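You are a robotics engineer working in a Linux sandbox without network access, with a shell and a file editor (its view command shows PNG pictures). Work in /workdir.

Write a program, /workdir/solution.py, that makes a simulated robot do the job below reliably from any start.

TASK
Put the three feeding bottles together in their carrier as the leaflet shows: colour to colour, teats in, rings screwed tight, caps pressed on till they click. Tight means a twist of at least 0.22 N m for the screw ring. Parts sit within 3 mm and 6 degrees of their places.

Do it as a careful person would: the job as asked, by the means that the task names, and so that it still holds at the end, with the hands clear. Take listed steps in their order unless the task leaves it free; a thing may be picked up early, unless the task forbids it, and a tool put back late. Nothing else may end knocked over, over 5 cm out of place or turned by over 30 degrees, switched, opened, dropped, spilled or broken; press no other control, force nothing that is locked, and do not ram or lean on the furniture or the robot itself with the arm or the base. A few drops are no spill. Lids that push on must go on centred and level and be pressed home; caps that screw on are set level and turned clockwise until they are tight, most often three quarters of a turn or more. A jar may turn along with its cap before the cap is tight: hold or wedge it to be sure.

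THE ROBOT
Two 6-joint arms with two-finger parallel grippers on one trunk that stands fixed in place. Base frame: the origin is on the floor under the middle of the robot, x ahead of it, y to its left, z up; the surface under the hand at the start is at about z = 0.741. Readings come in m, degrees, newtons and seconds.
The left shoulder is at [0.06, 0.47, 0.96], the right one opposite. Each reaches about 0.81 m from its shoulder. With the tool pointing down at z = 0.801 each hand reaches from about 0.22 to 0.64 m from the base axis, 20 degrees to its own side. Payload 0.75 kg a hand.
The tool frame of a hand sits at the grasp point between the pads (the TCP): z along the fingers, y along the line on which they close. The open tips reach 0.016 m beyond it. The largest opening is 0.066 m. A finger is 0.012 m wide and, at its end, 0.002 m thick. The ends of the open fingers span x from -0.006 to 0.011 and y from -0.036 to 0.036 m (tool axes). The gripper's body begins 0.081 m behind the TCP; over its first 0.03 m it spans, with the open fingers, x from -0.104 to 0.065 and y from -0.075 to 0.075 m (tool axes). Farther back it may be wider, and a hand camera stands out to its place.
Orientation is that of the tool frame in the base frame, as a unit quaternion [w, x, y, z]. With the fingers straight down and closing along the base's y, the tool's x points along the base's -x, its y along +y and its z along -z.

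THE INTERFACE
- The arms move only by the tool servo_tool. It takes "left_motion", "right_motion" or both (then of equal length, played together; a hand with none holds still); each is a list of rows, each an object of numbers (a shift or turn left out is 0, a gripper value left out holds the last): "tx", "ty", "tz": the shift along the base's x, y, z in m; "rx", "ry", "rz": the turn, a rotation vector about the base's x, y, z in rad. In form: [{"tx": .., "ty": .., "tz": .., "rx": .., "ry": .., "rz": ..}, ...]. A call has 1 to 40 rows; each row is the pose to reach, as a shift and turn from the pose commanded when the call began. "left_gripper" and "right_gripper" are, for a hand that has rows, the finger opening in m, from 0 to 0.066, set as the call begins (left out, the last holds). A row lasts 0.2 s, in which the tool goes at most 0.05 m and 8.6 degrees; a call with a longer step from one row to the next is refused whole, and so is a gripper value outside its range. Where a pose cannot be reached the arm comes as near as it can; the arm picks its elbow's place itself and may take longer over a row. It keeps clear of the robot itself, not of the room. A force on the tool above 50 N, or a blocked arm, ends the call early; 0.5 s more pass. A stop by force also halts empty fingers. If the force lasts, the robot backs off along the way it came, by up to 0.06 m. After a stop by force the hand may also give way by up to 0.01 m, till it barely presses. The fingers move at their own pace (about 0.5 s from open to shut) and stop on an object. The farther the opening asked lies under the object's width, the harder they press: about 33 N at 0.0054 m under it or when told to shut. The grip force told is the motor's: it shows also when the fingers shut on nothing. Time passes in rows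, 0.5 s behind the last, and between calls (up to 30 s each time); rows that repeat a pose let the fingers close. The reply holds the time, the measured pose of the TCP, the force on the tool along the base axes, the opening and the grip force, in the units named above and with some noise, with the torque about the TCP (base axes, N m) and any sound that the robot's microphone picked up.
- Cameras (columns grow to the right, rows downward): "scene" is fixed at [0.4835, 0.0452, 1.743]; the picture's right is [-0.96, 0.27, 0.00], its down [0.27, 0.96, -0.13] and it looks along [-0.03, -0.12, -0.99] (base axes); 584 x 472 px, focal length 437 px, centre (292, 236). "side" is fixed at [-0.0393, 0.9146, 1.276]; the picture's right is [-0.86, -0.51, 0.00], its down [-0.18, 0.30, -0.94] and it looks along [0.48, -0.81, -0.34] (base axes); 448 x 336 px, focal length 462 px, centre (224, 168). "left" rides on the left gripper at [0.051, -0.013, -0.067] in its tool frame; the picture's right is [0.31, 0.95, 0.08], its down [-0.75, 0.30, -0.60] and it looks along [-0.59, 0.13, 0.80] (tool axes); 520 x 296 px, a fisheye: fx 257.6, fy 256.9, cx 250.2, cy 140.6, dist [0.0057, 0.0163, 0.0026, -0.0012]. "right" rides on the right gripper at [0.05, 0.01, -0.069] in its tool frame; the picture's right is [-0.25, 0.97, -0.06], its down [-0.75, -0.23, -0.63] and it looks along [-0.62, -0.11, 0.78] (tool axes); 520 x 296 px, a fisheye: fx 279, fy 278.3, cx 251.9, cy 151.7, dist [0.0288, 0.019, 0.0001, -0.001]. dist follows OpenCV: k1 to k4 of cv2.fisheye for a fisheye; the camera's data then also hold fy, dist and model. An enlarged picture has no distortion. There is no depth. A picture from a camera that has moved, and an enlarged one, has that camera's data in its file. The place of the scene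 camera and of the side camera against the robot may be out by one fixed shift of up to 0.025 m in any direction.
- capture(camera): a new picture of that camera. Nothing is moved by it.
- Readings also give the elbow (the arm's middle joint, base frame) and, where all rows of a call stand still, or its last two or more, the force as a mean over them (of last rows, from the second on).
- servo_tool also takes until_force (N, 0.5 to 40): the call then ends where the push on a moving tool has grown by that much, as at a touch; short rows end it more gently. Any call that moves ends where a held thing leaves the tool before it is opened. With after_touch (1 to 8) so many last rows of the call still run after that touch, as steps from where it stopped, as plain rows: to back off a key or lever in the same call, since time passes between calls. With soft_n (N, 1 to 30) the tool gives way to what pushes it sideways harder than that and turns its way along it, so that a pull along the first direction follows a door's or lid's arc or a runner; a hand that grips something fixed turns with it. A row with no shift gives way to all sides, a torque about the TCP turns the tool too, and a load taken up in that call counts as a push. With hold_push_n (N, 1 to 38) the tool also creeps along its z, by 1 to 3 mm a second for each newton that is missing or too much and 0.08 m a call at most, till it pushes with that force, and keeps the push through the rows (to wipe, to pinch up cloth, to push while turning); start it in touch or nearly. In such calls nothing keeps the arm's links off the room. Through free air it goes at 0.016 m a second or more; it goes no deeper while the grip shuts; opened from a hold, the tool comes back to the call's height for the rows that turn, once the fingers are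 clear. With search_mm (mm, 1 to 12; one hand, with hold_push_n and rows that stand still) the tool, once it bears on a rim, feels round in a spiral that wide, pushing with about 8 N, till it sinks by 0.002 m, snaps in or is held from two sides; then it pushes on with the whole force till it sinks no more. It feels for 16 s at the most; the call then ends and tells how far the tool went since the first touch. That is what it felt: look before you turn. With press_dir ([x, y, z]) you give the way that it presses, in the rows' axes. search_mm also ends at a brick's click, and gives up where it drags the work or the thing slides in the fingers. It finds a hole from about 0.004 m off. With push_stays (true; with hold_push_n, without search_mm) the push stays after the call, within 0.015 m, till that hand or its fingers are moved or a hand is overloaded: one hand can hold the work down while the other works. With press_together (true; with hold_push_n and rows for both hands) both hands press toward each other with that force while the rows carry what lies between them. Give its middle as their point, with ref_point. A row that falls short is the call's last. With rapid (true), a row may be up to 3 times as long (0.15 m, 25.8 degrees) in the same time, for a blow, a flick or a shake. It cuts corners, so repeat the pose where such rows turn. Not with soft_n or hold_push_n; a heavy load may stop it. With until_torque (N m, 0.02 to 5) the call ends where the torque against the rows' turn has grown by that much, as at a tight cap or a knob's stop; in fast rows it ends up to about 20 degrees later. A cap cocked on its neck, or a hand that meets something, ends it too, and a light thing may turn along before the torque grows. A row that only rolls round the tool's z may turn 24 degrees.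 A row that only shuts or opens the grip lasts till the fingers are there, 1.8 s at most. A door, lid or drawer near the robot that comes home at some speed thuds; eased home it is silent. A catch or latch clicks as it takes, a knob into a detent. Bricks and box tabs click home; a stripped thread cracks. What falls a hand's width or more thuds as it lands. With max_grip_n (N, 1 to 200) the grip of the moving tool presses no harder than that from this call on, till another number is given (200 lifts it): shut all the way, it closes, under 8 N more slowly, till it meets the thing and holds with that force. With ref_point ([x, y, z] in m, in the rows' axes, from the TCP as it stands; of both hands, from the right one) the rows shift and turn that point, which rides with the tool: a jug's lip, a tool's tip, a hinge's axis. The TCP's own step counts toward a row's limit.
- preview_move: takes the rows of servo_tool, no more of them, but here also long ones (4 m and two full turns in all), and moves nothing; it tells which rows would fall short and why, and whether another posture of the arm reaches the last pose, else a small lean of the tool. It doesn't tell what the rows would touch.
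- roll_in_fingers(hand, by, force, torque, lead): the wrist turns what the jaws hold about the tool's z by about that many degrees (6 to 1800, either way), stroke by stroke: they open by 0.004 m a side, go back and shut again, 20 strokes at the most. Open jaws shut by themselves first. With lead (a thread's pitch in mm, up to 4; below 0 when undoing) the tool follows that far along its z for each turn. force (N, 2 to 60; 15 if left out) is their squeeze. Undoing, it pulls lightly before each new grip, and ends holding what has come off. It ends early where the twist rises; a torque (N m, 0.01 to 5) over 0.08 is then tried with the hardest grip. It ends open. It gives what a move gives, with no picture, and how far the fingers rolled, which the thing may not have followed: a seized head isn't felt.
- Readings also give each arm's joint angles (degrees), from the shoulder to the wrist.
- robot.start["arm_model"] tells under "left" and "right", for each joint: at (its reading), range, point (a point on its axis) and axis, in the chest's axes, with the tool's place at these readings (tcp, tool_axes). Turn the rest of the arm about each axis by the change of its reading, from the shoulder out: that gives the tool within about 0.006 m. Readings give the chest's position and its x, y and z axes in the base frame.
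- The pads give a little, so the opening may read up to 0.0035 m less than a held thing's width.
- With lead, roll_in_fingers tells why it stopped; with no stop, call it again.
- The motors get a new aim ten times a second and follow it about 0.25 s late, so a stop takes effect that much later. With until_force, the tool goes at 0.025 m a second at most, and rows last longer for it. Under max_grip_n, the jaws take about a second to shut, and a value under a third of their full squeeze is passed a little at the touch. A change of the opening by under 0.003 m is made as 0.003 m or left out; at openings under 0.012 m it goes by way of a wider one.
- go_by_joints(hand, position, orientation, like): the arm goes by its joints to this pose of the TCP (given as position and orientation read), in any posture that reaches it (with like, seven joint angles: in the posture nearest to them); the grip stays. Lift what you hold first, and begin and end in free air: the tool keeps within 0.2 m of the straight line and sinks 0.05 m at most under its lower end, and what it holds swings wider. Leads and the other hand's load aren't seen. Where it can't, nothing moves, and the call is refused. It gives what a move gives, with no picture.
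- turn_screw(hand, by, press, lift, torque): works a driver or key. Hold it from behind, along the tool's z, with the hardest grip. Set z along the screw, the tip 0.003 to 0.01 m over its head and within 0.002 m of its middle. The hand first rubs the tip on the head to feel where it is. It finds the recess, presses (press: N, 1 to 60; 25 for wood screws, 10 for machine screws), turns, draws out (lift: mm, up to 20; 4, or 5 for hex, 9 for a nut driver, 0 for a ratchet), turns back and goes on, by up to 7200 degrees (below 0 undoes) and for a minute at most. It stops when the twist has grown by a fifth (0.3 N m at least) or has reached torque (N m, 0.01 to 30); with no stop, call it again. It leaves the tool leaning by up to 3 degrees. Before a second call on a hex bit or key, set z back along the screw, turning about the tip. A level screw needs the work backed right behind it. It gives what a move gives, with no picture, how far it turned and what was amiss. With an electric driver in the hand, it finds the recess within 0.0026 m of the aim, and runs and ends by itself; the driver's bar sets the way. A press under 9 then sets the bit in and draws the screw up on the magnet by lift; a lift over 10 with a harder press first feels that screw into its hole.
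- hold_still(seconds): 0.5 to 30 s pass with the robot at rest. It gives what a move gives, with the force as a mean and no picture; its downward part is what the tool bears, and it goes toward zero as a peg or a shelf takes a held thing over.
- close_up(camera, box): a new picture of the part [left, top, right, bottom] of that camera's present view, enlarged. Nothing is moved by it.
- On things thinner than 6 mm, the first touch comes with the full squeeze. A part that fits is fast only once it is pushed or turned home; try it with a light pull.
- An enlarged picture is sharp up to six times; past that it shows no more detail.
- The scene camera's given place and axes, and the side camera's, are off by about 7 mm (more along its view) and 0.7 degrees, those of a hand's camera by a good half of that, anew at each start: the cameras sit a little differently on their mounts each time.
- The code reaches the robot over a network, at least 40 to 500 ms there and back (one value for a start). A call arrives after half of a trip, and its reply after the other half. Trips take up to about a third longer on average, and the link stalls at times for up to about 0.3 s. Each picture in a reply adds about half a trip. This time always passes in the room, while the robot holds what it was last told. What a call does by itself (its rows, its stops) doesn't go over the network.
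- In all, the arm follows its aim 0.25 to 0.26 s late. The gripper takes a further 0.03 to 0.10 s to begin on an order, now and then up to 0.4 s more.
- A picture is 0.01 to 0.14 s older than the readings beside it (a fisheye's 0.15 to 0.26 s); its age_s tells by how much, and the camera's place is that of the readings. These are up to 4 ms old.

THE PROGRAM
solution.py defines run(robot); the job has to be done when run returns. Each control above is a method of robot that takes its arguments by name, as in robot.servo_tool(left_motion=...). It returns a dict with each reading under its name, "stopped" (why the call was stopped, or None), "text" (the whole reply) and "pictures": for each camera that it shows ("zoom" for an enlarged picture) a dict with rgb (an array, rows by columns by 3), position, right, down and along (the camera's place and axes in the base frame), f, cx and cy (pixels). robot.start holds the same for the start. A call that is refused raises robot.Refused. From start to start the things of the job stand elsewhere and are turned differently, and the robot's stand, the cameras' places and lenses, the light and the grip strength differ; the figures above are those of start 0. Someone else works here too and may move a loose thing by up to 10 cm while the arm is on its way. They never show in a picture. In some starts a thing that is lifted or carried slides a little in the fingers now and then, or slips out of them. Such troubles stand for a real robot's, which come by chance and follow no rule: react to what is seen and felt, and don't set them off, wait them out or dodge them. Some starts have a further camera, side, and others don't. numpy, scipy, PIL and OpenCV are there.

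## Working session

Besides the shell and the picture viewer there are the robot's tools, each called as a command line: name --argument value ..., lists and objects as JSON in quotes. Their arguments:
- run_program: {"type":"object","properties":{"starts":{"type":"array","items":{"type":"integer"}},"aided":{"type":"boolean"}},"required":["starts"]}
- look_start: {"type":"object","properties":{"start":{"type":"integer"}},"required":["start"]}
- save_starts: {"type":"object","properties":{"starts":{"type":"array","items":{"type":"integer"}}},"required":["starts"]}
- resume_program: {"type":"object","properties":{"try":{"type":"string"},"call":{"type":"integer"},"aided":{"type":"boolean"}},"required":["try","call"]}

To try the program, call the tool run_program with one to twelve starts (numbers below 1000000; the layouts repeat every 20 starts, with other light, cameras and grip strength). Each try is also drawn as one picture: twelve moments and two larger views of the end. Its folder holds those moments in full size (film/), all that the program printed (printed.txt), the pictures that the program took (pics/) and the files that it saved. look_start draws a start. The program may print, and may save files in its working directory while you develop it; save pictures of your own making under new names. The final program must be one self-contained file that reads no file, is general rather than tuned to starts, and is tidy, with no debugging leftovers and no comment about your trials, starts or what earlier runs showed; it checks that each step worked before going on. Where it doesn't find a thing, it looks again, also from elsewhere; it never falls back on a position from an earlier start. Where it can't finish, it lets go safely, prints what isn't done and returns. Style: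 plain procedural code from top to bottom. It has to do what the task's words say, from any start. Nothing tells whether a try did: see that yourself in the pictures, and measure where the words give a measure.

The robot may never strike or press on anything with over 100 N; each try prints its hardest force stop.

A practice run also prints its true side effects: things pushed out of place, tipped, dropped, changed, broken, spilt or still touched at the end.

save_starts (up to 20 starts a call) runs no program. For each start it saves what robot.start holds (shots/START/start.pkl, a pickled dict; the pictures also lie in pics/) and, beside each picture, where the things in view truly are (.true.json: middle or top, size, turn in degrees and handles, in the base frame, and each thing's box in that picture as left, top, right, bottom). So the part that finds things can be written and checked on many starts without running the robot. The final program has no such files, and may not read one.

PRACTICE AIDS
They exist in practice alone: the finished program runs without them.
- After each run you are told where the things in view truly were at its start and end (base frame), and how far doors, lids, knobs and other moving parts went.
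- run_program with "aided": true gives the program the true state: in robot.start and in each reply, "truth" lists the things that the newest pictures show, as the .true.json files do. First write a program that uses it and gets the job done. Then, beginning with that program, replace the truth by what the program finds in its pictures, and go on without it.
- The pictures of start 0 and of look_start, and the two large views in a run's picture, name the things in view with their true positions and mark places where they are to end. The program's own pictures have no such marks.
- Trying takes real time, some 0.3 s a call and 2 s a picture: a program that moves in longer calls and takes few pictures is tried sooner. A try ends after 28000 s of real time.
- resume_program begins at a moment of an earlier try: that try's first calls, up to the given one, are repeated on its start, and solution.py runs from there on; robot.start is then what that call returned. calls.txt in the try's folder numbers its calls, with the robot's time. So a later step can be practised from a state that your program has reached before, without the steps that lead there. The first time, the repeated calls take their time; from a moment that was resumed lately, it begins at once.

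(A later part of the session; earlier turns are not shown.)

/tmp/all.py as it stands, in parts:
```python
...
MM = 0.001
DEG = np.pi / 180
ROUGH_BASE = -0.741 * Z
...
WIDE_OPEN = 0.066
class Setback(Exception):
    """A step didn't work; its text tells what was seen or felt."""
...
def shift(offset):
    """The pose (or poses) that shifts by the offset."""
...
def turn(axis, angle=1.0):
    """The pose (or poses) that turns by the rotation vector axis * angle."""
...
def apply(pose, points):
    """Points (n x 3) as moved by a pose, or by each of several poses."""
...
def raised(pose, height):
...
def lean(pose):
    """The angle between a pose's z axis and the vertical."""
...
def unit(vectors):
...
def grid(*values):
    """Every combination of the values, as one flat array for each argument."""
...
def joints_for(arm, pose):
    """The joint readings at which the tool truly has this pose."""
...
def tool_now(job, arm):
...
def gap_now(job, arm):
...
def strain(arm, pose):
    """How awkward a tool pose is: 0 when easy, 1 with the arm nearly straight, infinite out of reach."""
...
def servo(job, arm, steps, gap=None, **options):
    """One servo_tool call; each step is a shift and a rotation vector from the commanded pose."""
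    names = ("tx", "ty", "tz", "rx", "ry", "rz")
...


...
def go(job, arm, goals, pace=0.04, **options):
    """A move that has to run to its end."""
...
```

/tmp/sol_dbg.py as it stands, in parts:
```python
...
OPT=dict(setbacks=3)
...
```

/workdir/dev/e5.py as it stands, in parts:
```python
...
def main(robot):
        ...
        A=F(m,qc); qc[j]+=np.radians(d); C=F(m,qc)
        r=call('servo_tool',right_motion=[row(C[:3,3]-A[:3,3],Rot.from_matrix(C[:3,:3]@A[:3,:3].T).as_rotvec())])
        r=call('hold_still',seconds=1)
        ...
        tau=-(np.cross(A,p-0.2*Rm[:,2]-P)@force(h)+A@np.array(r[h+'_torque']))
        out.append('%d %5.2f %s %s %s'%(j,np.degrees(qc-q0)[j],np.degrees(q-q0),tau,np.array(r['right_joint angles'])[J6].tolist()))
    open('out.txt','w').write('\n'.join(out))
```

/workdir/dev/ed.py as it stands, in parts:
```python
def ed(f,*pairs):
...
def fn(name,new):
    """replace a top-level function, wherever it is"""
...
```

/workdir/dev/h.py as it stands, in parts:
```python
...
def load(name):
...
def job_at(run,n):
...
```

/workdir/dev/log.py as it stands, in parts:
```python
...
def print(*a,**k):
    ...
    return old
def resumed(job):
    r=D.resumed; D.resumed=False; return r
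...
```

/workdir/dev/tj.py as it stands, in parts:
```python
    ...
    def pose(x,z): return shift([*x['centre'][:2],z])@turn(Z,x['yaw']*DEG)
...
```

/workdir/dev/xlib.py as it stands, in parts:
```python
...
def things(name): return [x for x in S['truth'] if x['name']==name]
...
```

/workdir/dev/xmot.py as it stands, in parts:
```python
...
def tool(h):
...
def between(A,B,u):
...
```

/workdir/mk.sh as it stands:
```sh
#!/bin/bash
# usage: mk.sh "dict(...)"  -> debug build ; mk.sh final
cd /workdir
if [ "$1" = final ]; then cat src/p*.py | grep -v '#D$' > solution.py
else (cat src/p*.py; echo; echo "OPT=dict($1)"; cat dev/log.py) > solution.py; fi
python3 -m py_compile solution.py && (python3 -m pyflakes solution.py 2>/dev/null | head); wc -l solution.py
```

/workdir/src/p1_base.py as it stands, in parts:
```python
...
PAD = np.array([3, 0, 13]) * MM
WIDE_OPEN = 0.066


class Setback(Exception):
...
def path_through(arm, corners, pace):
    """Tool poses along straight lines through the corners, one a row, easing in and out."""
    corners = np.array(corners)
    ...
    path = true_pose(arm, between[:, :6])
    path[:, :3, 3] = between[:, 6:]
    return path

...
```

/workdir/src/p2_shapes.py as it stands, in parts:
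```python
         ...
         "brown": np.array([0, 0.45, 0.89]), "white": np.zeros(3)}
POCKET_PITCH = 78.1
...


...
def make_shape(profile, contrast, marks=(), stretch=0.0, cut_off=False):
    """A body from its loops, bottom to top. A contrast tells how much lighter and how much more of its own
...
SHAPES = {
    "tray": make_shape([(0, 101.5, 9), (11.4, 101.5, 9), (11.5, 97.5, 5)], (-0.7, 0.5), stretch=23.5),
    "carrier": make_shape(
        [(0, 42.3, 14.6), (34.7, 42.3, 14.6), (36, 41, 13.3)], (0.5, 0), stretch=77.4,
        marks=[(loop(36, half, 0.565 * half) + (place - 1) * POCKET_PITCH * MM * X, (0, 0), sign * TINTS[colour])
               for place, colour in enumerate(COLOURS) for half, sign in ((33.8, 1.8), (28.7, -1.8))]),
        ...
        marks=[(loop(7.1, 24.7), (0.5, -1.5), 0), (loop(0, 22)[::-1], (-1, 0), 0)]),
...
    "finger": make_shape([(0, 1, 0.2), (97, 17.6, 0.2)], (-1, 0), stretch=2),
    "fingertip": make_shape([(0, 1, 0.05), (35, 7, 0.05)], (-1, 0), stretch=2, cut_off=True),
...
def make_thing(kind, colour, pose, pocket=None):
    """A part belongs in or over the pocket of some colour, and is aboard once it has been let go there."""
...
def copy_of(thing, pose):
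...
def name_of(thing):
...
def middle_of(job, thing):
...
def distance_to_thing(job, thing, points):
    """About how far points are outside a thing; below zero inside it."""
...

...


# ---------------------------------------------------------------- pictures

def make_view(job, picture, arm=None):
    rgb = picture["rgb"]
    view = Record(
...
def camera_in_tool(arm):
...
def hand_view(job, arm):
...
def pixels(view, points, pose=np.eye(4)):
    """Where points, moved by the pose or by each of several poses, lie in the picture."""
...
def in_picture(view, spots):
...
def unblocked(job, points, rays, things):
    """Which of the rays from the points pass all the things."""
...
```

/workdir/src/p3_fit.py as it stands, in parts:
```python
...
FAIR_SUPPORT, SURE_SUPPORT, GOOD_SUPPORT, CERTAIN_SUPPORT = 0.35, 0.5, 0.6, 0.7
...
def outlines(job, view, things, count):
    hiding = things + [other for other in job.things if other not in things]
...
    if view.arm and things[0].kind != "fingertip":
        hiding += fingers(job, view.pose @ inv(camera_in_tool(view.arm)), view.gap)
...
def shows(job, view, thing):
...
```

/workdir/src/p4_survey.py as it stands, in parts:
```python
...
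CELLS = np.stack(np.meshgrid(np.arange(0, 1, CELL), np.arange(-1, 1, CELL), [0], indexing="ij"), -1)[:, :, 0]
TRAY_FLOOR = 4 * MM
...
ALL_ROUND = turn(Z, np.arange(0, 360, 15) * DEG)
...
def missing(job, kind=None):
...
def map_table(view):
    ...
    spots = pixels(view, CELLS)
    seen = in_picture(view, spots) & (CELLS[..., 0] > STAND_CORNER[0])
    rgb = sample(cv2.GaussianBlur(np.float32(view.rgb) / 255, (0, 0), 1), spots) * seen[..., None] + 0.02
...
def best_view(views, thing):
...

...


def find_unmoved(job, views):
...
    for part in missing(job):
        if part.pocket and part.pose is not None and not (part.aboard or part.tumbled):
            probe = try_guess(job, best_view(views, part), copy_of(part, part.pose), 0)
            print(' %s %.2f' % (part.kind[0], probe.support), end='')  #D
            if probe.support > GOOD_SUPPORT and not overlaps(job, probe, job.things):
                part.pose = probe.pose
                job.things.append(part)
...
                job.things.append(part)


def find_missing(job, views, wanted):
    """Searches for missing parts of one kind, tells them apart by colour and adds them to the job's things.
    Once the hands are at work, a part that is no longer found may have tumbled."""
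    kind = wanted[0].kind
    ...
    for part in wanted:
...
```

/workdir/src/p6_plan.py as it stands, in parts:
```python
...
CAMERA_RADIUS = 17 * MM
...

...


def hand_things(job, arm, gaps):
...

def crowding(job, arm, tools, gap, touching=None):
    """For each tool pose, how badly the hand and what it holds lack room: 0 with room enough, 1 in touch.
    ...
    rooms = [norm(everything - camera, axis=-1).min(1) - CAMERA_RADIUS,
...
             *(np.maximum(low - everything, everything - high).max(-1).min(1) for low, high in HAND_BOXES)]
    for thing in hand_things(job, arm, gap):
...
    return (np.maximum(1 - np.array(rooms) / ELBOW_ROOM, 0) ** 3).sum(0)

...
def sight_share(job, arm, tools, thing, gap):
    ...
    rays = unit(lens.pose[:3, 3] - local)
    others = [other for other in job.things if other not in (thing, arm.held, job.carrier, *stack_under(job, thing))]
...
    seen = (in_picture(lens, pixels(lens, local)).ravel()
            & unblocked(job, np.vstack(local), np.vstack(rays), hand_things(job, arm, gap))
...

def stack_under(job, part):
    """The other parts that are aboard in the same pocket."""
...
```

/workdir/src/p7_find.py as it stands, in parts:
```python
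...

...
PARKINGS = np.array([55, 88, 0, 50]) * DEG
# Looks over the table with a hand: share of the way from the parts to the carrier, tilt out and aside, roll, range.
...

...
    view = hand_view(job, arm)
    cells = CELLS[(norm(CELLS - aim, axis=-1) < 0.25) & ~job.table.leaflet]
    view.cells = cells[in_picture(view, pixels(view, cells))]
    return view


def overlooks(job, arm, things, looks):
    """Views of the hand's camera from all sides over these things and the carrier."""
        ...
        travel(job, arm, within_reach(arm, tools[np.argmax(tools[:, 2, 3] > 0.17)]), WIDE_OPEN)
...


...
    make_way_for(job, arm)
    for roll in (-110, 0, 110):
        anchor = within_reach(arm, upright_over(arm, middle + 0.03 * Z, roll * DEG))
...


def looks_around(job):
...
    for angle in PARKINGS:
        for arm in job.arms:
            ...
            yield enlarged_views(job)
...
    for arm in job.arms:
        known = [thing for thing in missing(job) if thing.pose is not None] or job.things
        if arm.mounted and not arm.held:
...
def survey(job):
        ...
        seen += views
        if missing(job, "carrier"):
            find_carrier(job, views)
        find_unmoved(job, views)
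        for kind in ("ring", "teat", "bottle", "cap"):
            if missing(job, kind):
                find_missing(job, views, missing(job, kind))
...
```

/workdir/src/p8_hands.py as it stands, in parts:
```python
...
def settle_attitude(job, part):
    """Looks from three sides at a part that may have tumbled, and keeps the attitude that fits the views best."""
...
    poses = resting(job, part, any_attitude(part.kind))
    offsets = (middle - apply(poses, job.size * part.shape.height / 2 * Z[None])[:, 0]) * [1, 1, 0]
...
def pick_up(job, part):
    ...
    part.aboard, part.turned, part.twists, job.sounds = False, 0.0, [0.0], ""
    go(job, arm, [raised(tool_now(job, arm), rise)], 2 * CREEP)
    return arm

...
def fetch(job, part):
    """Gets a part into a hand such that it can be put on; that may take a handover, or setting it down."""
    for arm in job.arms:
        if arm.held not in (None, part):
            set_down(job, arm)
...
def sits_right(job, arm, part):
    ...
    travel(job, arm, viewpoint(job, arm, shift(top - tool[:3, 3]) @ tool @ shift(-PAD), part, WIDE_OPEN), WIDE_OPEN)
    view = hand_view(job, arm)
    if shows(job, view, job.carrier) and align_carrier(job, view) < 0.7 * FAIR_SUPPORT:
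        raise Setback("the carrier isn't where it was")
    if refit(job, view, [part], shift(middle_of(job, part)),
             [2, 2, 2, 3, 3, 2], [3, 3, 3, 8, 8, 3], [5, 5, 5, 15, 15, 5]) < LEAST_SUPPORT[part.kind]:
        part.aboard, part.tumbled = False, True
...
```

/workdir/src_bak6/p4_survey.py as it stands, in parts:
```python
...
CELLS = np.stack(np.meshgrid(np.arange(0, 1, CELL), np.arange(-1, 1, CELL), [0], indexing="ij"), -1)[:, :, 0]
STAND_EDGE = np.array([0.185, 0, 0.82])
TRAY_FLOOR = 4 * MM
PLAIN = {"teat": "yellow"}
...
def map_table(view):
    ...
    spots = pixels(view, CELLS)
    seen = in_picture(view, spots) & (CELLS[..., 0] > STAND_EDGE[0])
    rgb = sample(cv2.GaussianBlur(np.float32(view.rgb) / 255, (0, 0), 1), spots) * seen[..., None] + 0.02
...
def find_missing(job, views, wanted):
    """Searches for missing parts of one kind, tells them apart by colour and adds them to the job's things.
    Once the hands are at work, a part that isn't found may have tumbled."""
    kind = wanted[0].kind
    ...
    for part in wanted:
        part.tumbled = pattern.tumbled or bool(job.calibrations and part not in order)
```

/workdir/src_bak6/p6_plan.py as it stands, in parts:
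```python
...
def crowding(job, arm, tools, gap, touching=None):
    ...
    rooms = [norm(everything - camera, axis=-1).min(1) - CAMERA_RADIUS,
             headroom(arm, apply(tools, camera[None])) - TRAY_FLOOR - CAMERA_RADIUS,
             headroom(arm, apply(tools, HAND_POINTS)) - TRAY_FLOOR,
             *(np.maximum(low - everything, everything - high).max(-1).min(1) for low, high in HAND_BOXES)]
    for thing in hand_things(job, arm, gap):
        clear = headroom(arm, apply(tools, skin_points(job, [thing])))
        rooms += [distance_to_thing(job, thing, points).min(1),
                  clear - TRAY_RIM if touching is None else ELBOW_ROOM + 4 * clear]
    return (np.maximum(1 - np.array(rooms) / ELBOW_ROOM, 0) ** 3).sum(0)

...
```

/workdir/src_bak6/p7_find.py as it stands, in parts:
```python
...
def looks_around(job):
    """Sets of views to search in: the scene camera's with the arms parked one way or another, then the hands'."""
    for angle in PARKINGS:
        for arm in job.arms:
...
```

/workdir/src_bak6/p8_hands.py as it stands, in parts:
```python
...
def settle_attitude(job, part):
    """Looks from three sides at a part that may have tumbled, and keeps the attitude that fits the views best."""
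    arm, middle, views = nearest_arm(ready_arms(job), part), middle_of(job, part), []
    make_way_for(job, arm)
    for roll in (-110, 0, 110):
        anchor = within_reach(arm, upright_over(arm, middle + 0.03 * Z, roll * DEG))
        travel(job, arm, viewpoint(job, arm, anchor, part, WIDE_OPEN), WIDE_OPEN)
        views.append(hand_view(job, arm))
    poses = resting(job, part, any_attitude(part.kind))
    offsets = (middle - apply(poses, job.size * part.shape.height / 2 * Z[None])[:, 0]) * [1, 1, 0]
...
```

```bash
cd /workdir && cat > /tmp/e1.py <<'E'
exec(open('/workdir/dev/ed.py').read())
ed('p2','''    "finger": make_shape([(0, 1, 0.2)''','''    "stand": make_shape([(0, 500, 1), (55, 500, 1)], (-1, 0)),
    "finger": make_shape([(0, 1, 0.2)''',
'POCKET_PITCH = 78.1\n','POCKET_PITCH = 78.1\nSTAND_CORNER = np.array([0.182, 0.601, 0.83])\n',
'''

# ---------------------------------------------------------------- pictures
''','''

def stand_under(job, arm):
    """An arm's end of the robot's stand, a slab that overhangs the table, as a thing."""
    place = (STAND_CORNER - job.size * SHAPES["stand"].starts.max(0)) * np.sign(arm.shoulder)
    return make_thing("stand", "white", shift(ROUGH_BASE + arm.errors[6:9] + place))


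# ---------------------------------------------------------------- pictures
''')
ed('p3','''    hiding = things + [other for other in job.things if other not in things]
''','''    hiding = things + [other for other in job.things if other not in things]
    hiding += [stand_under(job, arm) for arm in job.arms]
''')
ed('p4','STAND_EDGE = np.array([0.185, 0, 0.82])\n','','STAND_EDGE[0]','STAND_CORNER[0]',
'''        part.tumbled = pattern.tumbled or bool(job.calibrations and part not in order)
''','''        part.tumbled = pattern.tumbled or bool(job.calibrations and part.pose is not None and part not in order)
''','Once the hands are at work, a part that isn\'t found may have tumbled.','Once the hands are at work, a part that is no longer found may have tumbled.')
fn('find_unmoved','''
def behind_stand(job, points):
    """Which of the points the robot's stand hides from the scene camera."""
    rays = unit(job.overview.pose[:3, 3] - points)
    return ~unblocked(job, points, rays, [stand_under(job, arm) for arm in job.arms])


def find_unmoved(job, views):
    """Adds to the job's things the missing parts that still lie where they were. One that lay behind the stand
    is left for the hand's camera to check."""
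    for part in missing(job):
        if part.pocket and part.pose is not None and not (part.aboard or part.tumbled):
            probe = try_guess(job, best_view(views, part), copy_of(part, part.pose), 0)
            print(' %s %.2f' % (part.kind[0], probe.support), end='')  #D
            if probe.support > GOOD_SUPPORT and not overlaps(job, probe, job.things):
                part.pose = probe.pose
                job.things.append(part)
            elif behind_stand(job, skin_points(job, [part])).mean() > 0.4:
                job.things.append(part)
''')
fn('headroom','''
def headroom(job, arm, tools, points):
    """For each tool pose, how far points of the tool are clear of the table, and how far of the robot's stand."""
    points = apply(tools, points)
    return np.min([points[..., 2], distance_to_thing(job, stand_under(job, arm), points)], axis=-1)
''')
ed('p6','''             headroom(arm, apply(tools, camera[None])) - TRAY_FLOOR - CAMERA_RADIUS,
             headroom(arm, apply(tools, HAND_POINTS)) - TRAY_FLOOR,
''','''             *headroom(job, arm, tools, camera[None]) - TRAY_FLOOR - CAMERA_RADIUS,
             *headroom(job, arm, tools, HAND_POINTS) - TRAY_FLOOR,
''','''        clear = headroom(arm, apply(tools, skin_points(job, [thing])))
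        rooms += [distance_to_thing(job, thing, points).min(1),
                  clear - TRAY_RIM if touching is None else ELBOW_ROOM + 4 * clear]
''','''        height, off_stand = headroom(job, arm, tools, skin_points(job, [thing]))
        rooms += [distance_to_thing(job, thing, points).min(1), off_stand,
                  height - TRAY_RIM if touching is None else ELBOW_ROOM + 4 * height]
''','STAND_EDGE[0]','STAND_CORNER[0]',
'''job.carrier, *stack_under(job, thing))]
    seen =''','''job.carrier, *stack_under(job, thing))]
    others.append(stand_under(job, arm))
    seen =''')
ed('p7','''        view = hand_view(job, arm)
        cells = CELLS[(norm(CELLS - aim, axis=-1) < 0.25) & ~job.table.leaflet]
        view.cells = cells[in_picture(view, pixels(view, cells))]
        yield view
''','''        yield view_around(job, arm, aim)


def sidelong_looks(job, thing):
    """Views of the nearest hand's camera from three sides of a thing."""
    arm, middle = nearest_arm(ready_arms(job), thing), middle_of(job, thing)
    make_way_for(job, arm)
    for roll in (-110, 0, 110):
        anchor = within_reach(arm, upright_over(arm, middle + 0.03 * Z, roll * DEG))
        travel(job, arm, viewpoint(job, arm, anchor, thing, WIDE_OPEN), WIDE_OPEN)
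        yield view_around(job, arm, middle)
''','''def overlooks(job''','''def view_around(job, arm, aim):
    """A view of the hand's camera, with the cells round the aim that it shows."""
    view = hand_view(job, arm)
    cells = CELLS[(norm(CELLS - aim, axis=-1) < 0.25) & ~job.table.leaflet]
    view.cells = cells[in_picture(view, pixels(view, cells))]
    return view


def overlooks(job''',
'''    """Sets of views to search in: the scene camera's with the arms parked one way or another, then the hands'."""
''','''    """Sets of views to search in: the scene camera's with the arms parked one way or another, then the hands',
    first into the trays' hidden corners and then over the table."""
''','''    for arm in job.arms:
        known = [thing''','''    for tray in job.trays * bool(ready_arms(job) and not any(arm.held for arm in job.arms)):
        corners = apply(tray.pose, job.size * TRAY_CORNERS)
        for corner in corners[behind_stand(job, corners)]:
            yield from ([view] for view in sidelong_looks(job, make_thing("cap", "white", shift(corner))))
    for arm in job.arms:
        known = [thing''',
'PARKINGS = ','TRAY_CORNERS = np.column_stack(grid([-0.088, 0.088], [-0.065, 0.065], TRAY_FLOOR))\nPARKINGS = ',
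'''    if missing(job, "carrier"):
        raise Setback("the carrier is nowhere to be seen")
''','''    if missing(job, "carrier"):
        raise Setback("the carrier is nowhere to be seen")
    for part in missing(job):
        part.tumbled = bool(job.calibrations)
''')
ed('p8','''    arm, middle, views = nearest_arm(ready_arms(job), part), middle_of(job, part), []
    make_way_for(job, arm)
    for roll in (-110, 0, 110):
        anchor = within_reach(arm, upright_over(arm, middle + 0.03 * Z, roll * DEG))
        travel(job, arm, viewpoint(job, arm, anchor, part, WIDE_OPEN), WIDE_OPEN)
        views.append(hand_view(job, arm))
''','''    middle, views = middle_of(job, part), list(sidelong_looks(job, part))
''')
E
python3 /tmp/e1.py && ./mk.sh "setbacks=6,until='pink bottle'"
```

```text
2092 solution.py
```

run_program --starts '[436]' --aided true

```text
start 436: the program ran to its end; ended at 245 s after 102 calls; force stops 0; side effects: none; picture: runs/054_start436/film.png
truly, at the start (base frame, m): bottle carrier middle [0.415, -0.419, 0.757], turned 130.0 degrees; feeding bottle middle [0.528, -0.135, 0.792], turned 86.0 degrees; bottle teat middle [0.461, -0.243, 0.764], turned 116.0 degrees; feeding bottle middle [0.573, -0.207, 0.792], turned -61.0 degrees; bottle teat middle [0.526, -0.287, 0.764], turned -35.0 degrees; feeding bottle middle [0.663, -0.257, 0.792], turned -16.0 degrees; bottle teat middle [0.586, -0.314, 0.764], turned -81.0 degrees; screw ring middle [0.285, -0.58, 0.753], turned -119.0 degrees; screw ring middle [0.226, -0.555, 0.753], turned 153.0 degrees; teat cap middle [0.218, -0.682, 0.762], turned -75.0 degrees; screw ring middle [0.315, -0.658, 0.753], turned -168.0 degrees; teat cap middle [0.29, -0.719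, 0.762], turned 105.0 degrees; ring drying tray middle [0.253, -0.631, 0.744], turned -135.0 degrees; leaflet middle [0.605, -0.608, 0.871], turned -131.0 degrees
truly, at the end (base frame, m): bottle carrier middle [0.415, -0.419, 0.757], turned 130.0 degrees; feeding bottle middle [0.528, -0.135, 0.792], turned 86.0 degrees; bottle teat middle [0.461, -0.243, 0.764], turned 116.0 degrees; feeding bottle middle [0.573, -0.207, 0.792], turned -61.0 degrees; bottle teat middle [0.526, -0.287, 0.764], turned -35.0 degrees; feeding bottle middle [0.663, -0.257, 0.792], turned -16.0 degrees; bottle teat middle [0.586, -0.314, 0.764], turned -81.0 degrees; screw ring middle [0.285, -0.58, 0.753], turned -119.0 degrees; teat cap middle [0.145, -0.615, 0.76], turned -22.0 degrees; screw ring middle [0.226, -0.555, 0.753], turned 153.0 degrees; teat cap middle [0.218, -0.682, 0.762], turned -75.0 degrees; screw ring middle [0.315, -0.658, 0.753], turned -168.0 degrees; teat cap middle [0.291, -0.72, 0.762], turned 106.0 degrees; bottle drying tray middle [0.566, -0.237, 0.744], turned -124.0 degrees; leaflet middle [0.605, -0.608, 0.871], turned -131.0 degrees; ring drying tray middle [0.253, -0.631, 0.744], turned -135.0 degrees
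cpu 46 s, 230 MB
```

```bash
cd /workdir && cat runs/054_start436/out.txt | cut -c1-200; grep -n "capture" runs/054_start436/calls.txt | sed -n 14,26p | cut -c1-120; cat dev/g1.py; ls runs/054_start436/pics/*right.png | tr '\n' ' '
```

```text
   tray 0.85#1 0.77#0 next 0.00   ring 0.92#1 0.88#0 0.62#22 next 0.44   carrier 0.90#0 next 0.00   carrier 0.90#0 next 0.00    #6 fit carrier sup 0.90 share 1.00 d[ 0.  0.  0.  0.  0. -0.] 
   ring 0.92#1 0.88#0 0.62#11 next 0.38   teat 0.98#2 0.96#1 0.92#0 next 0.00   bottle 0.80#2 0.78#1 0.78#0 next 0.00   cap 0.86#0 0.86#1 next 0.25 missing [('cap', 'pink')]
   tray 0.91#0 0.91#1 next 0.00   cap  next 0.23 missing [('cap', 'pink')]
   tray 0.91#0 next 0.37   cap  next 0.27 missing [('cap', 'pink')]
   tray 0.91#0 0.53#1 next 0.40   cap  next 0.22 missing [('cap', 'pink')]
<8 [0.9 0.8 2.3]>[4/4 15][4/4 1][7/7 1][7/7 2][8/8 1][6/6 0][6/6 0][7/7 1]
size 1.0382 [-0. -0. -0. -0. -0. -0. -0. -0. -0.] [ 0.4  0.1 -0.4 -0.8 -0.8  0.3 -2.   1.   1.8]
map residual 1.0
   tray 0.92#0 0.81#1 next 0.00    #47 fit carrier sup 0.91 share 1.00 d[-0.1  0.1  0.   0.   0.  -0. ] E[-0.   0.3 -0.3] tilt 0/0 yaw 0
 b 0.88 b 0.80 b 0.86 t 0.96 t 0.95 t 0.86 r 0.92 r 0.65 r 0.95 c 0.90 c 0.84   cap  next 0.23 missing [('cap', 'pink')]
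   tray 0.92#0 0.86#1 next 0.00   cap  next 0.23 missing [('cap', 'pink')]
   tray 0.93#0 next 0.37   cap  next 0.26 missing [('cap', 'pink')]
   tray 0.92#0 0.79#1 next 0.00   cap  next 0.22 missing [('cap', 'pink')]
   cap  next 0.26 missing [('cap', 'pink')]
   cap  next 0.23 missing [('cap', 'pink')]
   cap  next 0.25 missing [('cap', 'pink')]
   cap  next 0.17 missing [('cap', 'pink')]
   cap  next 0.18 missing [('cap', 'pink')]
   cap  next 0.21 missing [('cap', 'pink')]
   cap  next 0.29 missing [('cap', 'pink')]
   cap  next 0.19 missing [('cap', 'pink')]
   cap  next 0.26 missing [('cap', 'pink')]
   cap  next 0.21 missing [('cap', 'pink')]
   cap  next 0.45 missing [('cap', 'pink')]
tray E [ 2.3 -2.2] [-10.6  -2.4]
tray E [0.3 1.7] [-2.4 -0.7]
==== carrier call 91 t 210
[4/4 0][7/7 0][5/7 1][4/5 0][6/6 0]
size 1.0378 [-0. -0. -0. -0. -0. -0. -0. -0. -0.] [ 0.4  0.1 -0.3 -0.8 -0.8  0.3 -2.1  1.   2.3]
map residual 0.6
==== pink bottle call 102 t 244
50:50 125.4 s capture
58:58 140.1 s capture
65:65 152.3 s capture
70:70 158.7 s capture
72:72 161.1 s capture
75:75 164.9 s capture
77:77 169.4 s capture
79:79 175.1 s capture
81:81 180.3 s capture
83:83 185.2 s capture
85:85 190.6 s capture
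87:87 195.3 s capture
89:89 203.9 s capture
exec(open('/workdir/dev/h.py').read())
import sys
job=job_at(sys.argv[1],int(sys.argv[2]))
ring=part_of(job,'ring',sys.argv[3]); print(ring.pose[:3,3],job.size)
L=job.leaflet; d=norm(L-ring.pose[:3,3],axis=1); print(len(L),(L[np.argsort(d)[:5]]*1000).round())
im=np.full((600,1200,3),255,np.uint8)
def P(p,c,r=1):
    for q in p:
        cv2.circle(im,(int(300-q[1]*600),int(600-q[0]*600)),r,c,-1)
        cv2.circle(im,(int(600+(q[0]-.2)*700),int(550-q[2]*700)),r,c,-1)
P(L,(0,0,255),2); P(skin_points(job,job.trays),(0,120,120)); P(skin_points(job,job.things),(0,160,0))
for arm in job.arms:
    P([arm.shoulder+ROUGH_BASE],(0,0,0),5)
    for pl in grasps(job,arm,ring,seat_of(job,ring)):
        print(arm.side,'cost %.2f'%pl.cost,'tilt %.0f'%(180-lean(pl.tool)/DEG),'strain %.2f'%strain(arm,pl.tool),(joints_for(arm,pl.tool)/DEG).round(), 'dist %.3f'%norm((ring.pose[:3,3]-arm.shoulder)[:2]))
        if pl.cost<1000: P(apply(pl.tool,HAND_POINTS),(255,0,0))
    print([ (round(t/DEG),round(float(reach_cost(arm,ring.pose[:3,3]+.008*Z,[t])-t*t),2)) for t in TILTS[:10]])
cv2.imwrite('/workdir/v/a.png',im)
runs/054_start436/pics/000_right.png runs/054_start436/pics/032_right.png runs/054_start436/pics/035_right.png runs/054_start436/pics/038_right.png runs/054_start436/pics/040_right.png runs/054_start436/pics/043_right.png runs/054_start436/pics/046_right.png runs/054_start436/pics/049_right.png runs/054_start436/pics/052_right.png runs/054_start436/pics/085_right.png runs/054_start436/pics/088_right.png runs/054_start436/pics/091_right.png runs/054_start436/pics/093_right.png runs/054_start436/pics/096_right.png runs/054_start436/pics/099_right.png runs/054_start436/pics/101_right.png runs/054_start436/pics/104_right.png runs/054_start436/pics/106_right.png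 runs/054_start436/pics/109_right.png runs/054_start436/pics/111_right.png runs/054_start436/pics/114_right.png runs/054_start436/pics/116_right.png runs/054_start436/pics/118_right.png runs/054_start436/pics/122_right.png runs/054_start436/pics/124_right.png 
```

```bash
cd /workdir && P=runs/054_start436/pics; python3 dev/mont.py v/a.png 3 1.0 $P/085_right.png $P/088_right.png $P/091_right.png; cat > /tmp/t6.py <<'E'
exec(open('/workdir/dev/h.py').read())
job=job_at('054_start436',102); arm=job.arms[1]
for tray in job.trays:
    c=apply(tray.pose,job.size*TRAY_CORNERS); print(c*1000,behind_stand(job,c))
    for corner in c[behind_stand(job,c)]:
        th=make_thing('cap','white',shift(corner))
        for roll in (-110,0,110,-160,160):
            anchor = within_reach(arm, upright_over(arm, middle_of(job,th) + 0.03 * Z, roll * DEG))
            t=viewpoint(job,arm,anchor,th,WIDE_OPEN)
            print(roll,anchor[:3,3]*1000,t[:3,3]*1000,(t@camera_in_tool(arm))[:3,3]*1000,sight_share(job,arm,t[None],th,WIDE_OPEN),crowding(job,arm,t[None],WIDE_OPEN),joints_for(arm,t)/DEG)
cap=part_of(job,'cap','pink'); cap.pose=shift([.147,-.615,.004]); cap.tumbled=False; job.things.append(cap)
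for pl in grasps(job,arm,cap,raised(job.carrier.pose,.12)):
    print(arm.side,'cost %.2f'%pl.cost,'tilt %.0f'%(180-lean(pl.tool)/DEG),'strain %.2f'%strain(arm,pl.tool),(joints_for(arm,pl.tool)/DEG).round(),pl.tool[:3,2],crowding(job,arm,pl.tool[None],[.066,.05],[cap]))
E
python3 /tmp/t6.py
```

```text
[[ 679.04 -228.58    4.  ]
 [ 604.31 -339.03    4.  ]
 [ 534.15 -130.54    4.  ]
 [ 459.42 -240.99    4.  ]] [False False False False]
[[ 365.06 -646.73    4.  ]
 [ 270.95 -739.62    4.  ]
 [ 246.21 -526.32    4.  ]
 [ 152.1  -619.21    4.  ]] [False False False  True]
-110 [ 152.1  -619.21   66.72] [ 136.62 -638.84  121.72] [  96.4  -664.38  190.  ] [0.97] [0.] [ -65.53  -17.71  150.49    0.84   48.27 -117.22]
0 [ 152.1  -619.21   66.72] [ 162.   -635.21  118.4 ] [ 165.47 -610.85  197.94] [0.88] [0.01] [-58.41  -0.95 136.99   0.92  65.02  -0.15]
110 [ 152.1  -619.21   66.72] [ 152.1  -619.21  121.72] [ 199.32 -625.5   190.  ] [0.91] [0.02] [-58.31 -19.84 152.24   0.84  48.65 110.  ]
-160 [ 152.1  -619.21   66.72] [ 152.1  -619.21  121.72] [ 145.81 -666.44  190.  ] [0.97] [0.] [ -58.31  -19.84  152.24    0.84   48.65 -160.  ]
160 [ 152.1  -619.21   66.72] [ 152.1  -619.21  121.72] [ 177.64 -659.43  190.  ] [0.94] [0.02] [-58.31 -19.84 152.24   0.84  48.65 160.  ]
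right cost 9.42 tilt 29 strain 0.00 [ -70.   19.  141.   14.   49. -171.] [ 0.    0.48 -0.87] [2.]
right cost 6.92 tilt 23 strain 0.00 [ -69.   14.  145.   13.   45. -169.] [ 0.    0.39 -0.92] [1.32]
```

View /workdir/v/a.png

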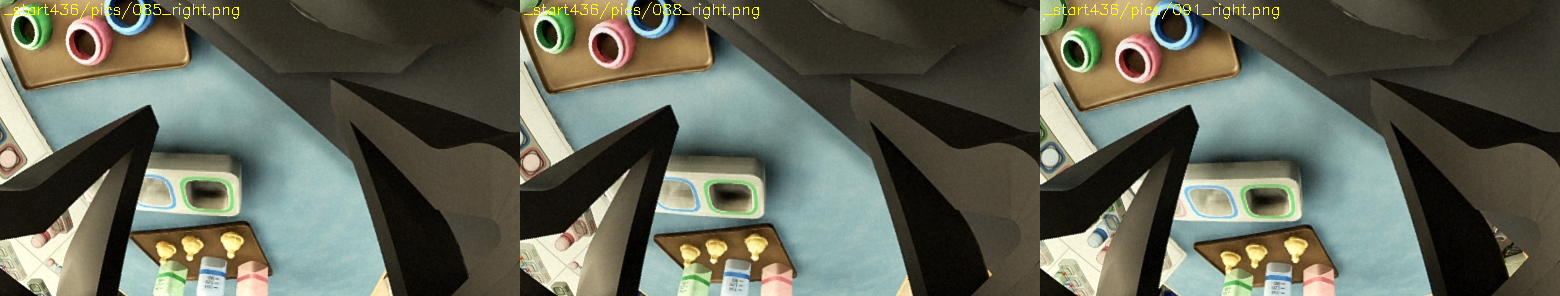

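```bash
cd /workdir && cat > /tmp/t7.py <<'E'
exec(open('/workdir/dev/h.py').read())
L=load('054_start436')
for i in range(62,78):
    n,kw,r=L[i]
    if n=='servo_tool' and 'right_motion' in kw:
        print(i,len(kw['right_motion']),np.array(list(kw['right_motion'][-1].values())),r['right_position'],r['right_joint angles'])
        print('   ',r['text'][:600].replace('\n',' | '))
E
python3 /tmp/t7.py
```

```text
64 13 [-0.06  0.13  0.    0.01 -0.    0.89] [0.1675, -0.3425, 0.9853] [48.4, -35.4, 0.0, 135.8, 1.2, 80.5, -1.9]
    t: 151.8 | left_position: [0.1706, 0.341, 0.9903] | left_orientation: [0.0, 0.422, 0.907, 0.0] | left_wrist_force: [-1.6, 1.8, -2.9] | left_torque: [0.07, 0.13, 0.03] | left_finger_gap: 0.066 | left_grip_force: 0.1 | left_joint angles: [49.4, -35.6, 0.0, 134.9, 0.0, 80.8, -0.6] | left_elbow: [-0.022, 0.566, 1.239] | right_position: [0.1675, -0.3425, 0.9853] | right_orientation: [-0.011, -0.423, 0.906, 0.007] | right_wrist_force: [-1.2, -2.6, -2.6] | right_torque: [0.04, 0.09, 0.0] | right_finger_gap: 0.066 | right_grip_force: 0.1 | right_joint angles: [48.4, -35.4, 0.0, 135.8, 1.2, 80.5, -1.9] | right_elbow: [-0.023, -0.564,
69 19 [-0.02 -0.28 -0.13  0.   -0.02  0.01] [0.1607, -0.4506, 0.9361] [8.3, -49.6, 0.0, 151.9, 1.3, 77.9, -42.5]
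    t: 158.3 | left_position: [0.1706, 0.341, 0.9903] | left_orientation: [0.0, 0.422, 0.907, 0.0] | left_wrist_force: [-1.0, 2.8, -3.0] | left_torque: [0.07, 0.08, -0.01] | left_finger_gap: 0.066 | left_grip_force: 0.0 | left_joint angles: [49.4, -35.6, 0.0, 134.9, 0.0, 80.8, -0.6] | left_elbow: [-0.022, 0.566, 1.239] | right_position: [0.1607, -0.4506, 0.9361] | right_orientation: [0.001, -0.426, 0.905, 0.011] | right_wrist_force: [2.6, 1.8, 2.1] | right_torque: [-0.01, 0.18, -0.01] | right_finger_gap: 0.066 | right_grip_force: 0.1 | right_joint angles: [8.3, -49.6, 0.0, 151.9, 1.3, 77.9, -42.5] | right_elbow: [-0.1282, -0.497
71 20 [ 0.   -0.18 -0.08  0.03  0.44 -1.89] [0.1616, -0.4526, 0.9355] [8.0, -49.2, 0.0, 151.9, 0.9, 77.7, -42.0]
    t: 160.7 | left_position: [0.1706, 0.341, 0.9903] | left_orientation: [0.0, 0.422, 0.907, 0.0] | left_wrist_force: [-1.0, 2.7, -1.3] | left_torque: [0.05, 0.12, 0.0] | left_finger_gap: 0.066 | left_grip_force: 0.1 | left_joint angles: [49.4, -35.6, 0.0, 134.9, 0.0, 80.8, -0.6] | left_elbow: [-0.022, 0.566, 1.239] | right_position: [0.1616, -0.4526, 0.9355] | right_orientation: [-0.001, -0.42, 0.907, 0.008] | right_wrist_force: [-0.9, 0.4, 3.0] | right_torque: [-0.01, 0.13, 0.0] | right_finger_gap: 0.066 | right_grip_force: 0.0 | right_joint angles: [8.0, -49.2, 0.0, 151.9, 0.9, 77.7, -42.0] | right_elbow: [-0.1271, -0.4959, 
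73 40 [-0.01 -0.17 -0.07  0.02 -0.05  2.47] [0.1621, -0.456, 0.9346] [6.0, -49.0, 0.0, 152.0, 0.9, 77.6, -39.1]
    t: 163.1 | left_position: [0.1706, 0.341, 0.9903] | left_orientation: [0.0, 0.422, 0.907, 0.0] | left_wrist_force: [-2.3, 3.0, -1.7] | left_torque: [0.09, 0.12, -0.04] | left_finger_gap: 0.066 | left_grip_force: 0.1 | left_joint angles: [49.4, -35.6, 0.0, 134.9, 0.0, 80.8, -0.6] | left_elbow: [-0.022, 0.566, 1.239] | right_position: [0.1621, -0.456, 0.9346] | right_orientation: [-0.002, -0.381, 0.925, 0.009] | right_wrist_force: [1.5, 1.5, 2.5] | right_torque: [-0.06, 0.21, 0.0] | right_finger_gap: 0.066 | right_grip_force: 0.0 | right_joint angles: [6.0, -49.0, 0.0, 152.0, 0.9, 77.6, -39.1] | right_elbow: [-0.126, -0.49, 1.
74 2 [-0.   -0.   -0.    0.    0.   -0.01] [0.1621, -0.456, 0.9341] [6.0, -49.1, 0.0, 152.1, 0.9, 77.4, -38.8]
    t: 164.4 | left_position: [0.1706, 0.341, 0.9903] | left_orientation: [0.0, 0.422, 0.907, 0.0] | left_wrist_force: [-1.3, 2.2, -2.4] | left_torque: [0.05, 0.1, 0.01] | left_finger_gap: 0.066 | left_grip_force: 0.1 | left_joint angles: [49.4, -35.6, 0.0, 134.9, 0.0, 80.8, -0.6] | left_elbow: [-0.022, 0.566, 1.239] | right_position: [0.1621, -0.456, 0.9341] | right_orientation: [-0.002, -0.38, 0.925, 0.009] | right_wrist_force: [2.0, 0.6, 2.4] | right_torque: [-0.02, 0.18, 0.0] | right_finger_gap: 0.066 | right_grip_force: 0.0 | right_joint angles: [6.0, -49.1, 0.0, 152.1, 0.9, 77.4, -38.8] | right_elbow: [-0.127, -0.4901, 1.2
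76 14 [ 0.28  0.14 -0.01 -0.01  0.01 -0.42] [0.4441, -0.3229, 0.9157] [20.7, 15.7, 0.0, 97.3, 0.7, 67.9, 0.3]
    t: 169.0 | left_position: [0.1706, 0.341, 0.9903] | left_orientation: [0.0, 0.422, 0.907, 0.0] | left_wrist_force: [-1.6, 2.6, -1.4] | left_torque: [0.07, 0.08, 0.01] | left_finger_gap: 0.066 | left_grip_force: 0.0 | left_joint angles: [49.4, -35.6, 0.0, 134.9, 0.0, 80.8, -0.6] | left_elbow: [-0.022, 0.566, 1.239] | right_position: [0.4441, -0.3229, 0.9157] | right_orientation: [-0.009, -0.174, 0.985, 0.004] | right_wrist_force: [-6.9, -2.3, -0.9] | right_torque: [0.12, -0.12, -0.01] | right_finger_gap: 0.066 | right_grip_force: 0.0 | right_joint angles: [20.7, 15.7, 0.0, 97.3, 0.7, 67.9, 0.3] | right_elbow: [0.1901, -0.4209
```

```bash
cd /workdir && cat > /tmp/e2.py <<'E'
exec(open('/workdir/dev/ed.py').read())
ed('p1','''    """Tool poses along straight lines through the corners, one a row, easing in and out."""''','''    """Tool poses along straight lines through the corners, but round the shoulder, one a row, easing in and out."""''',
'''    path[:, :3, 3] = between[:, 6:]
''','''    outward = (between[:, 6:] - arm.shoulder) * [1, 1, 0]
    path[:, :3, 3] = between[:, 6:] + outward * np.maximum(SHOULDER_ROOM / norm(outward, axis=1)[:, None] - 1, 0)
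''','WIDE_OPEN = 0.066\n','WIDE_OPEN = 0.066\nSHOULDER_ROOM = 0.155\n')
E
python3 /tmp/e2.py; cat > /tmp/t6.py <<'E'
exec(open('/workdir/dev/h.py').read())
L=load('054_start436'); print(L[69][2]['text'][-500:], L[69][2].keys())
job=job_at('054_start436',102); arm=job.arms[1]
cap=part_of(job,'cap','pink'); cap.pose=shift([.147,-.615,.004]); cap.tumbled=False; job.things=[t for t in job.things if t.kind!='ring']+[cap]
src=open('/workdir/src/p6_plan.py').read(); import re
exec(re.search(r'^def crowding.*?(?=\n\n\n)',src,re.S|re.M).group(0).replace('def crowding','def rooms_').replace('return (np.maximum(1 - np.array(rooms) / ELBOW_ROOM, 0) ** 3).sum(0)','return np.array(rooms)'))
for pl in grasps(job,arm,cap,raised(job.carrier.pose,.12)):
    print(arm.side,'cost %.2f'%pl.cost,'tilt %.0f'%(180-lean(pl.tool)/DEG),'strain %.2f'%strain(arm,pl.tool),(joints_for(arm,pl.tool)/DEG).round(),pl.tool[:3,2],(rooms_(job,arm,pl.tool[None],[.066,.05],[cap])[:,0]*1000).round())
for t in (-52,-42,-29,23,29,35,43,51):
    tool=cap.pose@gripping(raised(turn(Z,np.sign(t)*np.pi/2),.017),t*DEG)
    print(t,tool[:3,2],strain(arm,tool),(joints_for(arm,tool)/DEG).round(),(rooms_(job,arm,tool[None],[.066,.05],[cap])[:,0]*1000).round())
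E
python3 /tmp/t6.py
```

```text
torque: [-0.01, 0.18, -0.01]
right_finger_gap: 0.066
right_grip_force: 0.1
right_joint angles: [8.3, -49.6, 0.0, 151.9, 1.3, 77.9, -42.5]
right_elbow: [-0.1282, -0.4971, 1.2]
right hand out of reach, approached as far as the arm can: row 7 (row 7: the arm would meet the robot's body; short by 0.019 m and 0.0 degrees)
right joints allow a turn about the tool's z of: [100.0, 0.0]
chest position: [-0.0002, 0.0012, 0.9599]
chest axes: [[1.0, 0.0, 0.0003], [0.0, 1.0, -0.0014], [-0.0003, 0.0014, 1.0]] dict_keys(['stopped', 'text', 't', 'left_position', 'left_orientation', 'left_wrist_force', 'left_torque', 'left_finger_gap', 'left_grip_force', 'left_joint angles', 'left_elbow', 'right_position', 'right_orientation', 'right_wrist_force', 'right_torque', 'right_finger_gap', 'right_grip_force', 'right_joint angles', 'right_elbow', 'right hand out of reach, approached as far as the arm can', "right joints allow a turn about the tool's z of", 'chest position', 'chest axes', 'truth', 'pictures'])
right cost 9.42 tilt 29 strain 0.00 [ -70.   19.  141.   14.   49. -171.] [ 0.    0.48 -0.87] [44. 45. 68. 63. 24. 31. 52.  1.  9. 62. 15. 10. 62.  3.  9. 62. 19.  9. 62.]
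right cost 6.92 tilt 23 strain 0.00 [ -69.   14.  145.   13.   45. -169.] [ 0.    0.39 -0.92] [49. 59. 62. 80. 26. 44. 62.  6.  9. 89. 22.  9. 89.  8.  9. 89. 24.  9. 89.]
-52 [-0.    0.79 -0.62] 0.0 [-74.  35. 125.  14.  72.   5.] [ 51.  83.  29. -15.  43.  -2.  16.  -0.   9.  89.   3.   9.  89.   0.   9.  89.   6.   9.  89.]
-42 [-0.    0.67 -0.74] 0.0 [-73.  28. 131.  14.  63.   7.] [52. 88. 14. 15. 38.  9. 27.  5.  9. 92.  5.  9. 92.  9.  9. 92.  7.  9. 92.]
-29 [-0.    0.48 -0.87] 0.0 [-71.  19. 140.  13.  51.   9.] [53. 91.  0. 47. 27. 30. 49. 15. 10. 96.  4. 10. 96. 19. 10. 96.  8. 10. 96.]
23 [ 0.    0.39 -0.92] 0.0 [ -69.   14.  145.   13.   45. -169.] [49. 58. 62. 79. 26. 43. 62.  5.  9. 86. 22.  9. 86.  8.  9. 86. 23.  9. 86.]
29 [ 0.    0.48 -0.87] 0.0 [ -70.   18.  141.   13.   51. -171.] [48. 51. 68. 69. 25. 36. 56.  4.  9. 85. 18. 10. 85.  8.  9. 85. 22.  9. 85.]
35 [ 0.    0.57 -0.82] 0.0 [ -72.   22.  137.   14.   57. -172.] [43. 43. 72. 58. 34. 30. 50.  4. 10. 83. 15. 10. 83.  7. 10. 83. 18. 10. 83.]
43 [ 0.    0.68 -0.73] 0.0 [ -73.   27.  132.   14.   64. -173.] [35. 31. 77. 43. 34. 21. 42.  4.  9. 82.  9. 10. 82.  7.  9. 82. 12.  9. 82.]
51 [ 0.    0.78 -0.63] inf [ -74.   33.  127.   14.   72. -174.] [28. 19. 81. 27. 44. 14. 29.  4.  9. 81.  3. 10. 81.  7.  9. 81.  6.  9. 81.]
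```

```bash
cd /workdir && cat > /tmp/e3.py <<'E'
exec(open('/workdir/dev/ed.py').read())
ed('p6','''def stack_under(job''','''def plan_lift(job, arm, rise):
    """The tool poses that lift the held part; from under the stand it is first drawn to where there is most room."""
    tool = tool_now(job, arm)
    if distance_to_thing(job, stand_under(job, arm), skin_points(job, [arm.held]) + rise * Z).min() > 3 * MM:
        return [raised(tool, rise)]
    ways = np.array([shift(0.025 * ALL_ROUND[:, :3, 0] + height * Z) @ tool for height in (2 * MM, rise)])
    return ways[:, np.argmin(sum(crowding(job, arm, tools, gap_now(job, arm), []) for tools in ways))]


def stack_under(job''')
ed('p8','''    go(job, arm, [raised(tool_now(job, arm), rise)], 2 * CREEP)
    return arm''','''    go(job, arm, plan_lift(job, arm, rise), 2 * CREEP)
    return arm''')
ed('/workdir/dev/log.py','''def resumed(job):''','''_fit_part=fit_part
def fit_part(job,part):
    if OPT.get('only'):
        part=[p for p in job.parts if name_of(p)==OPT['only']][0]
        arm=pick_up(job,part); look_at_hold(job,arm); set_down(job,arm); raise SystemExit
    _fit_part(job,part)
def resumed(job):''')
E
python3 /tmp/e3.py; ./mk.sh "setbacks=3,only='pink cap'"
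```

```text
2109 solution.py
```

run_program --starts '[436]' --aided true

```text
start 436: the program ran to its end; ended at 392 s after 152 calls; force stops 0; side effects: none; picture: runs/055_start436/film.png
truly, at the start (base frame, m): bottle carrier middle [0.415, -0.419, 0.757], turned 130.0 degrees; feeding bottle middle [0.528, -0.135, 0.792], turned 86.0 degrees; bottle teat middle [0.461, -0.243, 0.764], turned 116.0 degrees; feeding bottle middle [0.573, -0.207, 0.792], turned -61.0 degrees; bottle teat middle [0.526, -0.287, 0.764], turned -35.0 degrees; feeding bottle middle [0.663, -0.257, 0.792], turned -16.0 degrees; bottle teat middle [0.586, -0.314, 0.764], turned -81.0 degrees; screw ring middle [0.285, -0.58, 0.753], turned -119.0 degrees; screw ring middle [0.226, -0.555, 0.753], turned 153.0 degrees; teat cap middle [0.218, -0.682, 0.762], turned -75.0 degrees; screw ring middle [0.315, -0.658, 0.753], turned -168.0 degrees; teat cap middle [0.29, -0.719, 0.762], turned 105.0 degrees; ring drying tray middle [0.253, -0.631, 0.744], turned -135.0 degrees; leaflet middle [0.605, -0.608, 0.871], turned -131.0 degrees
truly, at the end (base frame, m): bottle carrier middle [0.415, -0.419, 0.757], turned 130.0 degrees; feeding bottle middle [0.528, -0.135, 0.792], turned 86.0 degrees; bottle teat middle [0.461, -0.243, 0.764], turned 116.0 degrees; feeding bottle middle [0.573, -0.207, 0.792], turned -61.0 degrees; bottle teat middle [0.526, -0.287, 0.764], turned -35.0 degrees; feeding bottle middle [0.663, -0.257, 0.792], turned -16.0 degrees; bottle teat middle [0.586, -0.314, 0.764], turned -81.0 degrees; screw ring middle [0.285, -0.58, 0.753], turned -119.0 degrees; screw ring middle [0.226, -0.555, 0.753], turned 153.0 degrees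; teat cap middle [0.218, -0.682, 0.762], turned -75.0 degrees; screw ring middle [0.315, -0.658, 0.753], turned -168.0 degrees; teat cap middle [0.286, -0.722, 0.762], turned 115.0 degrees; ring drying tray middle [0.253, -0.631, 0.744], turned -135.0 degrees
Setback: the right arm was stopped: stopped in row 5 (right hand): the held thing left the tool; the commanded pose is now the mea
Setback: the right hand stopped short of the pink cap
Setback: the right hand stopped short of the pink cap
Not done: pink bottle, blue bottle, green bottle, pink teat, blue teat, green teat, pink ring, blue ring, green ring, pink cap, bl
cpu 78 s, 233 MB
```

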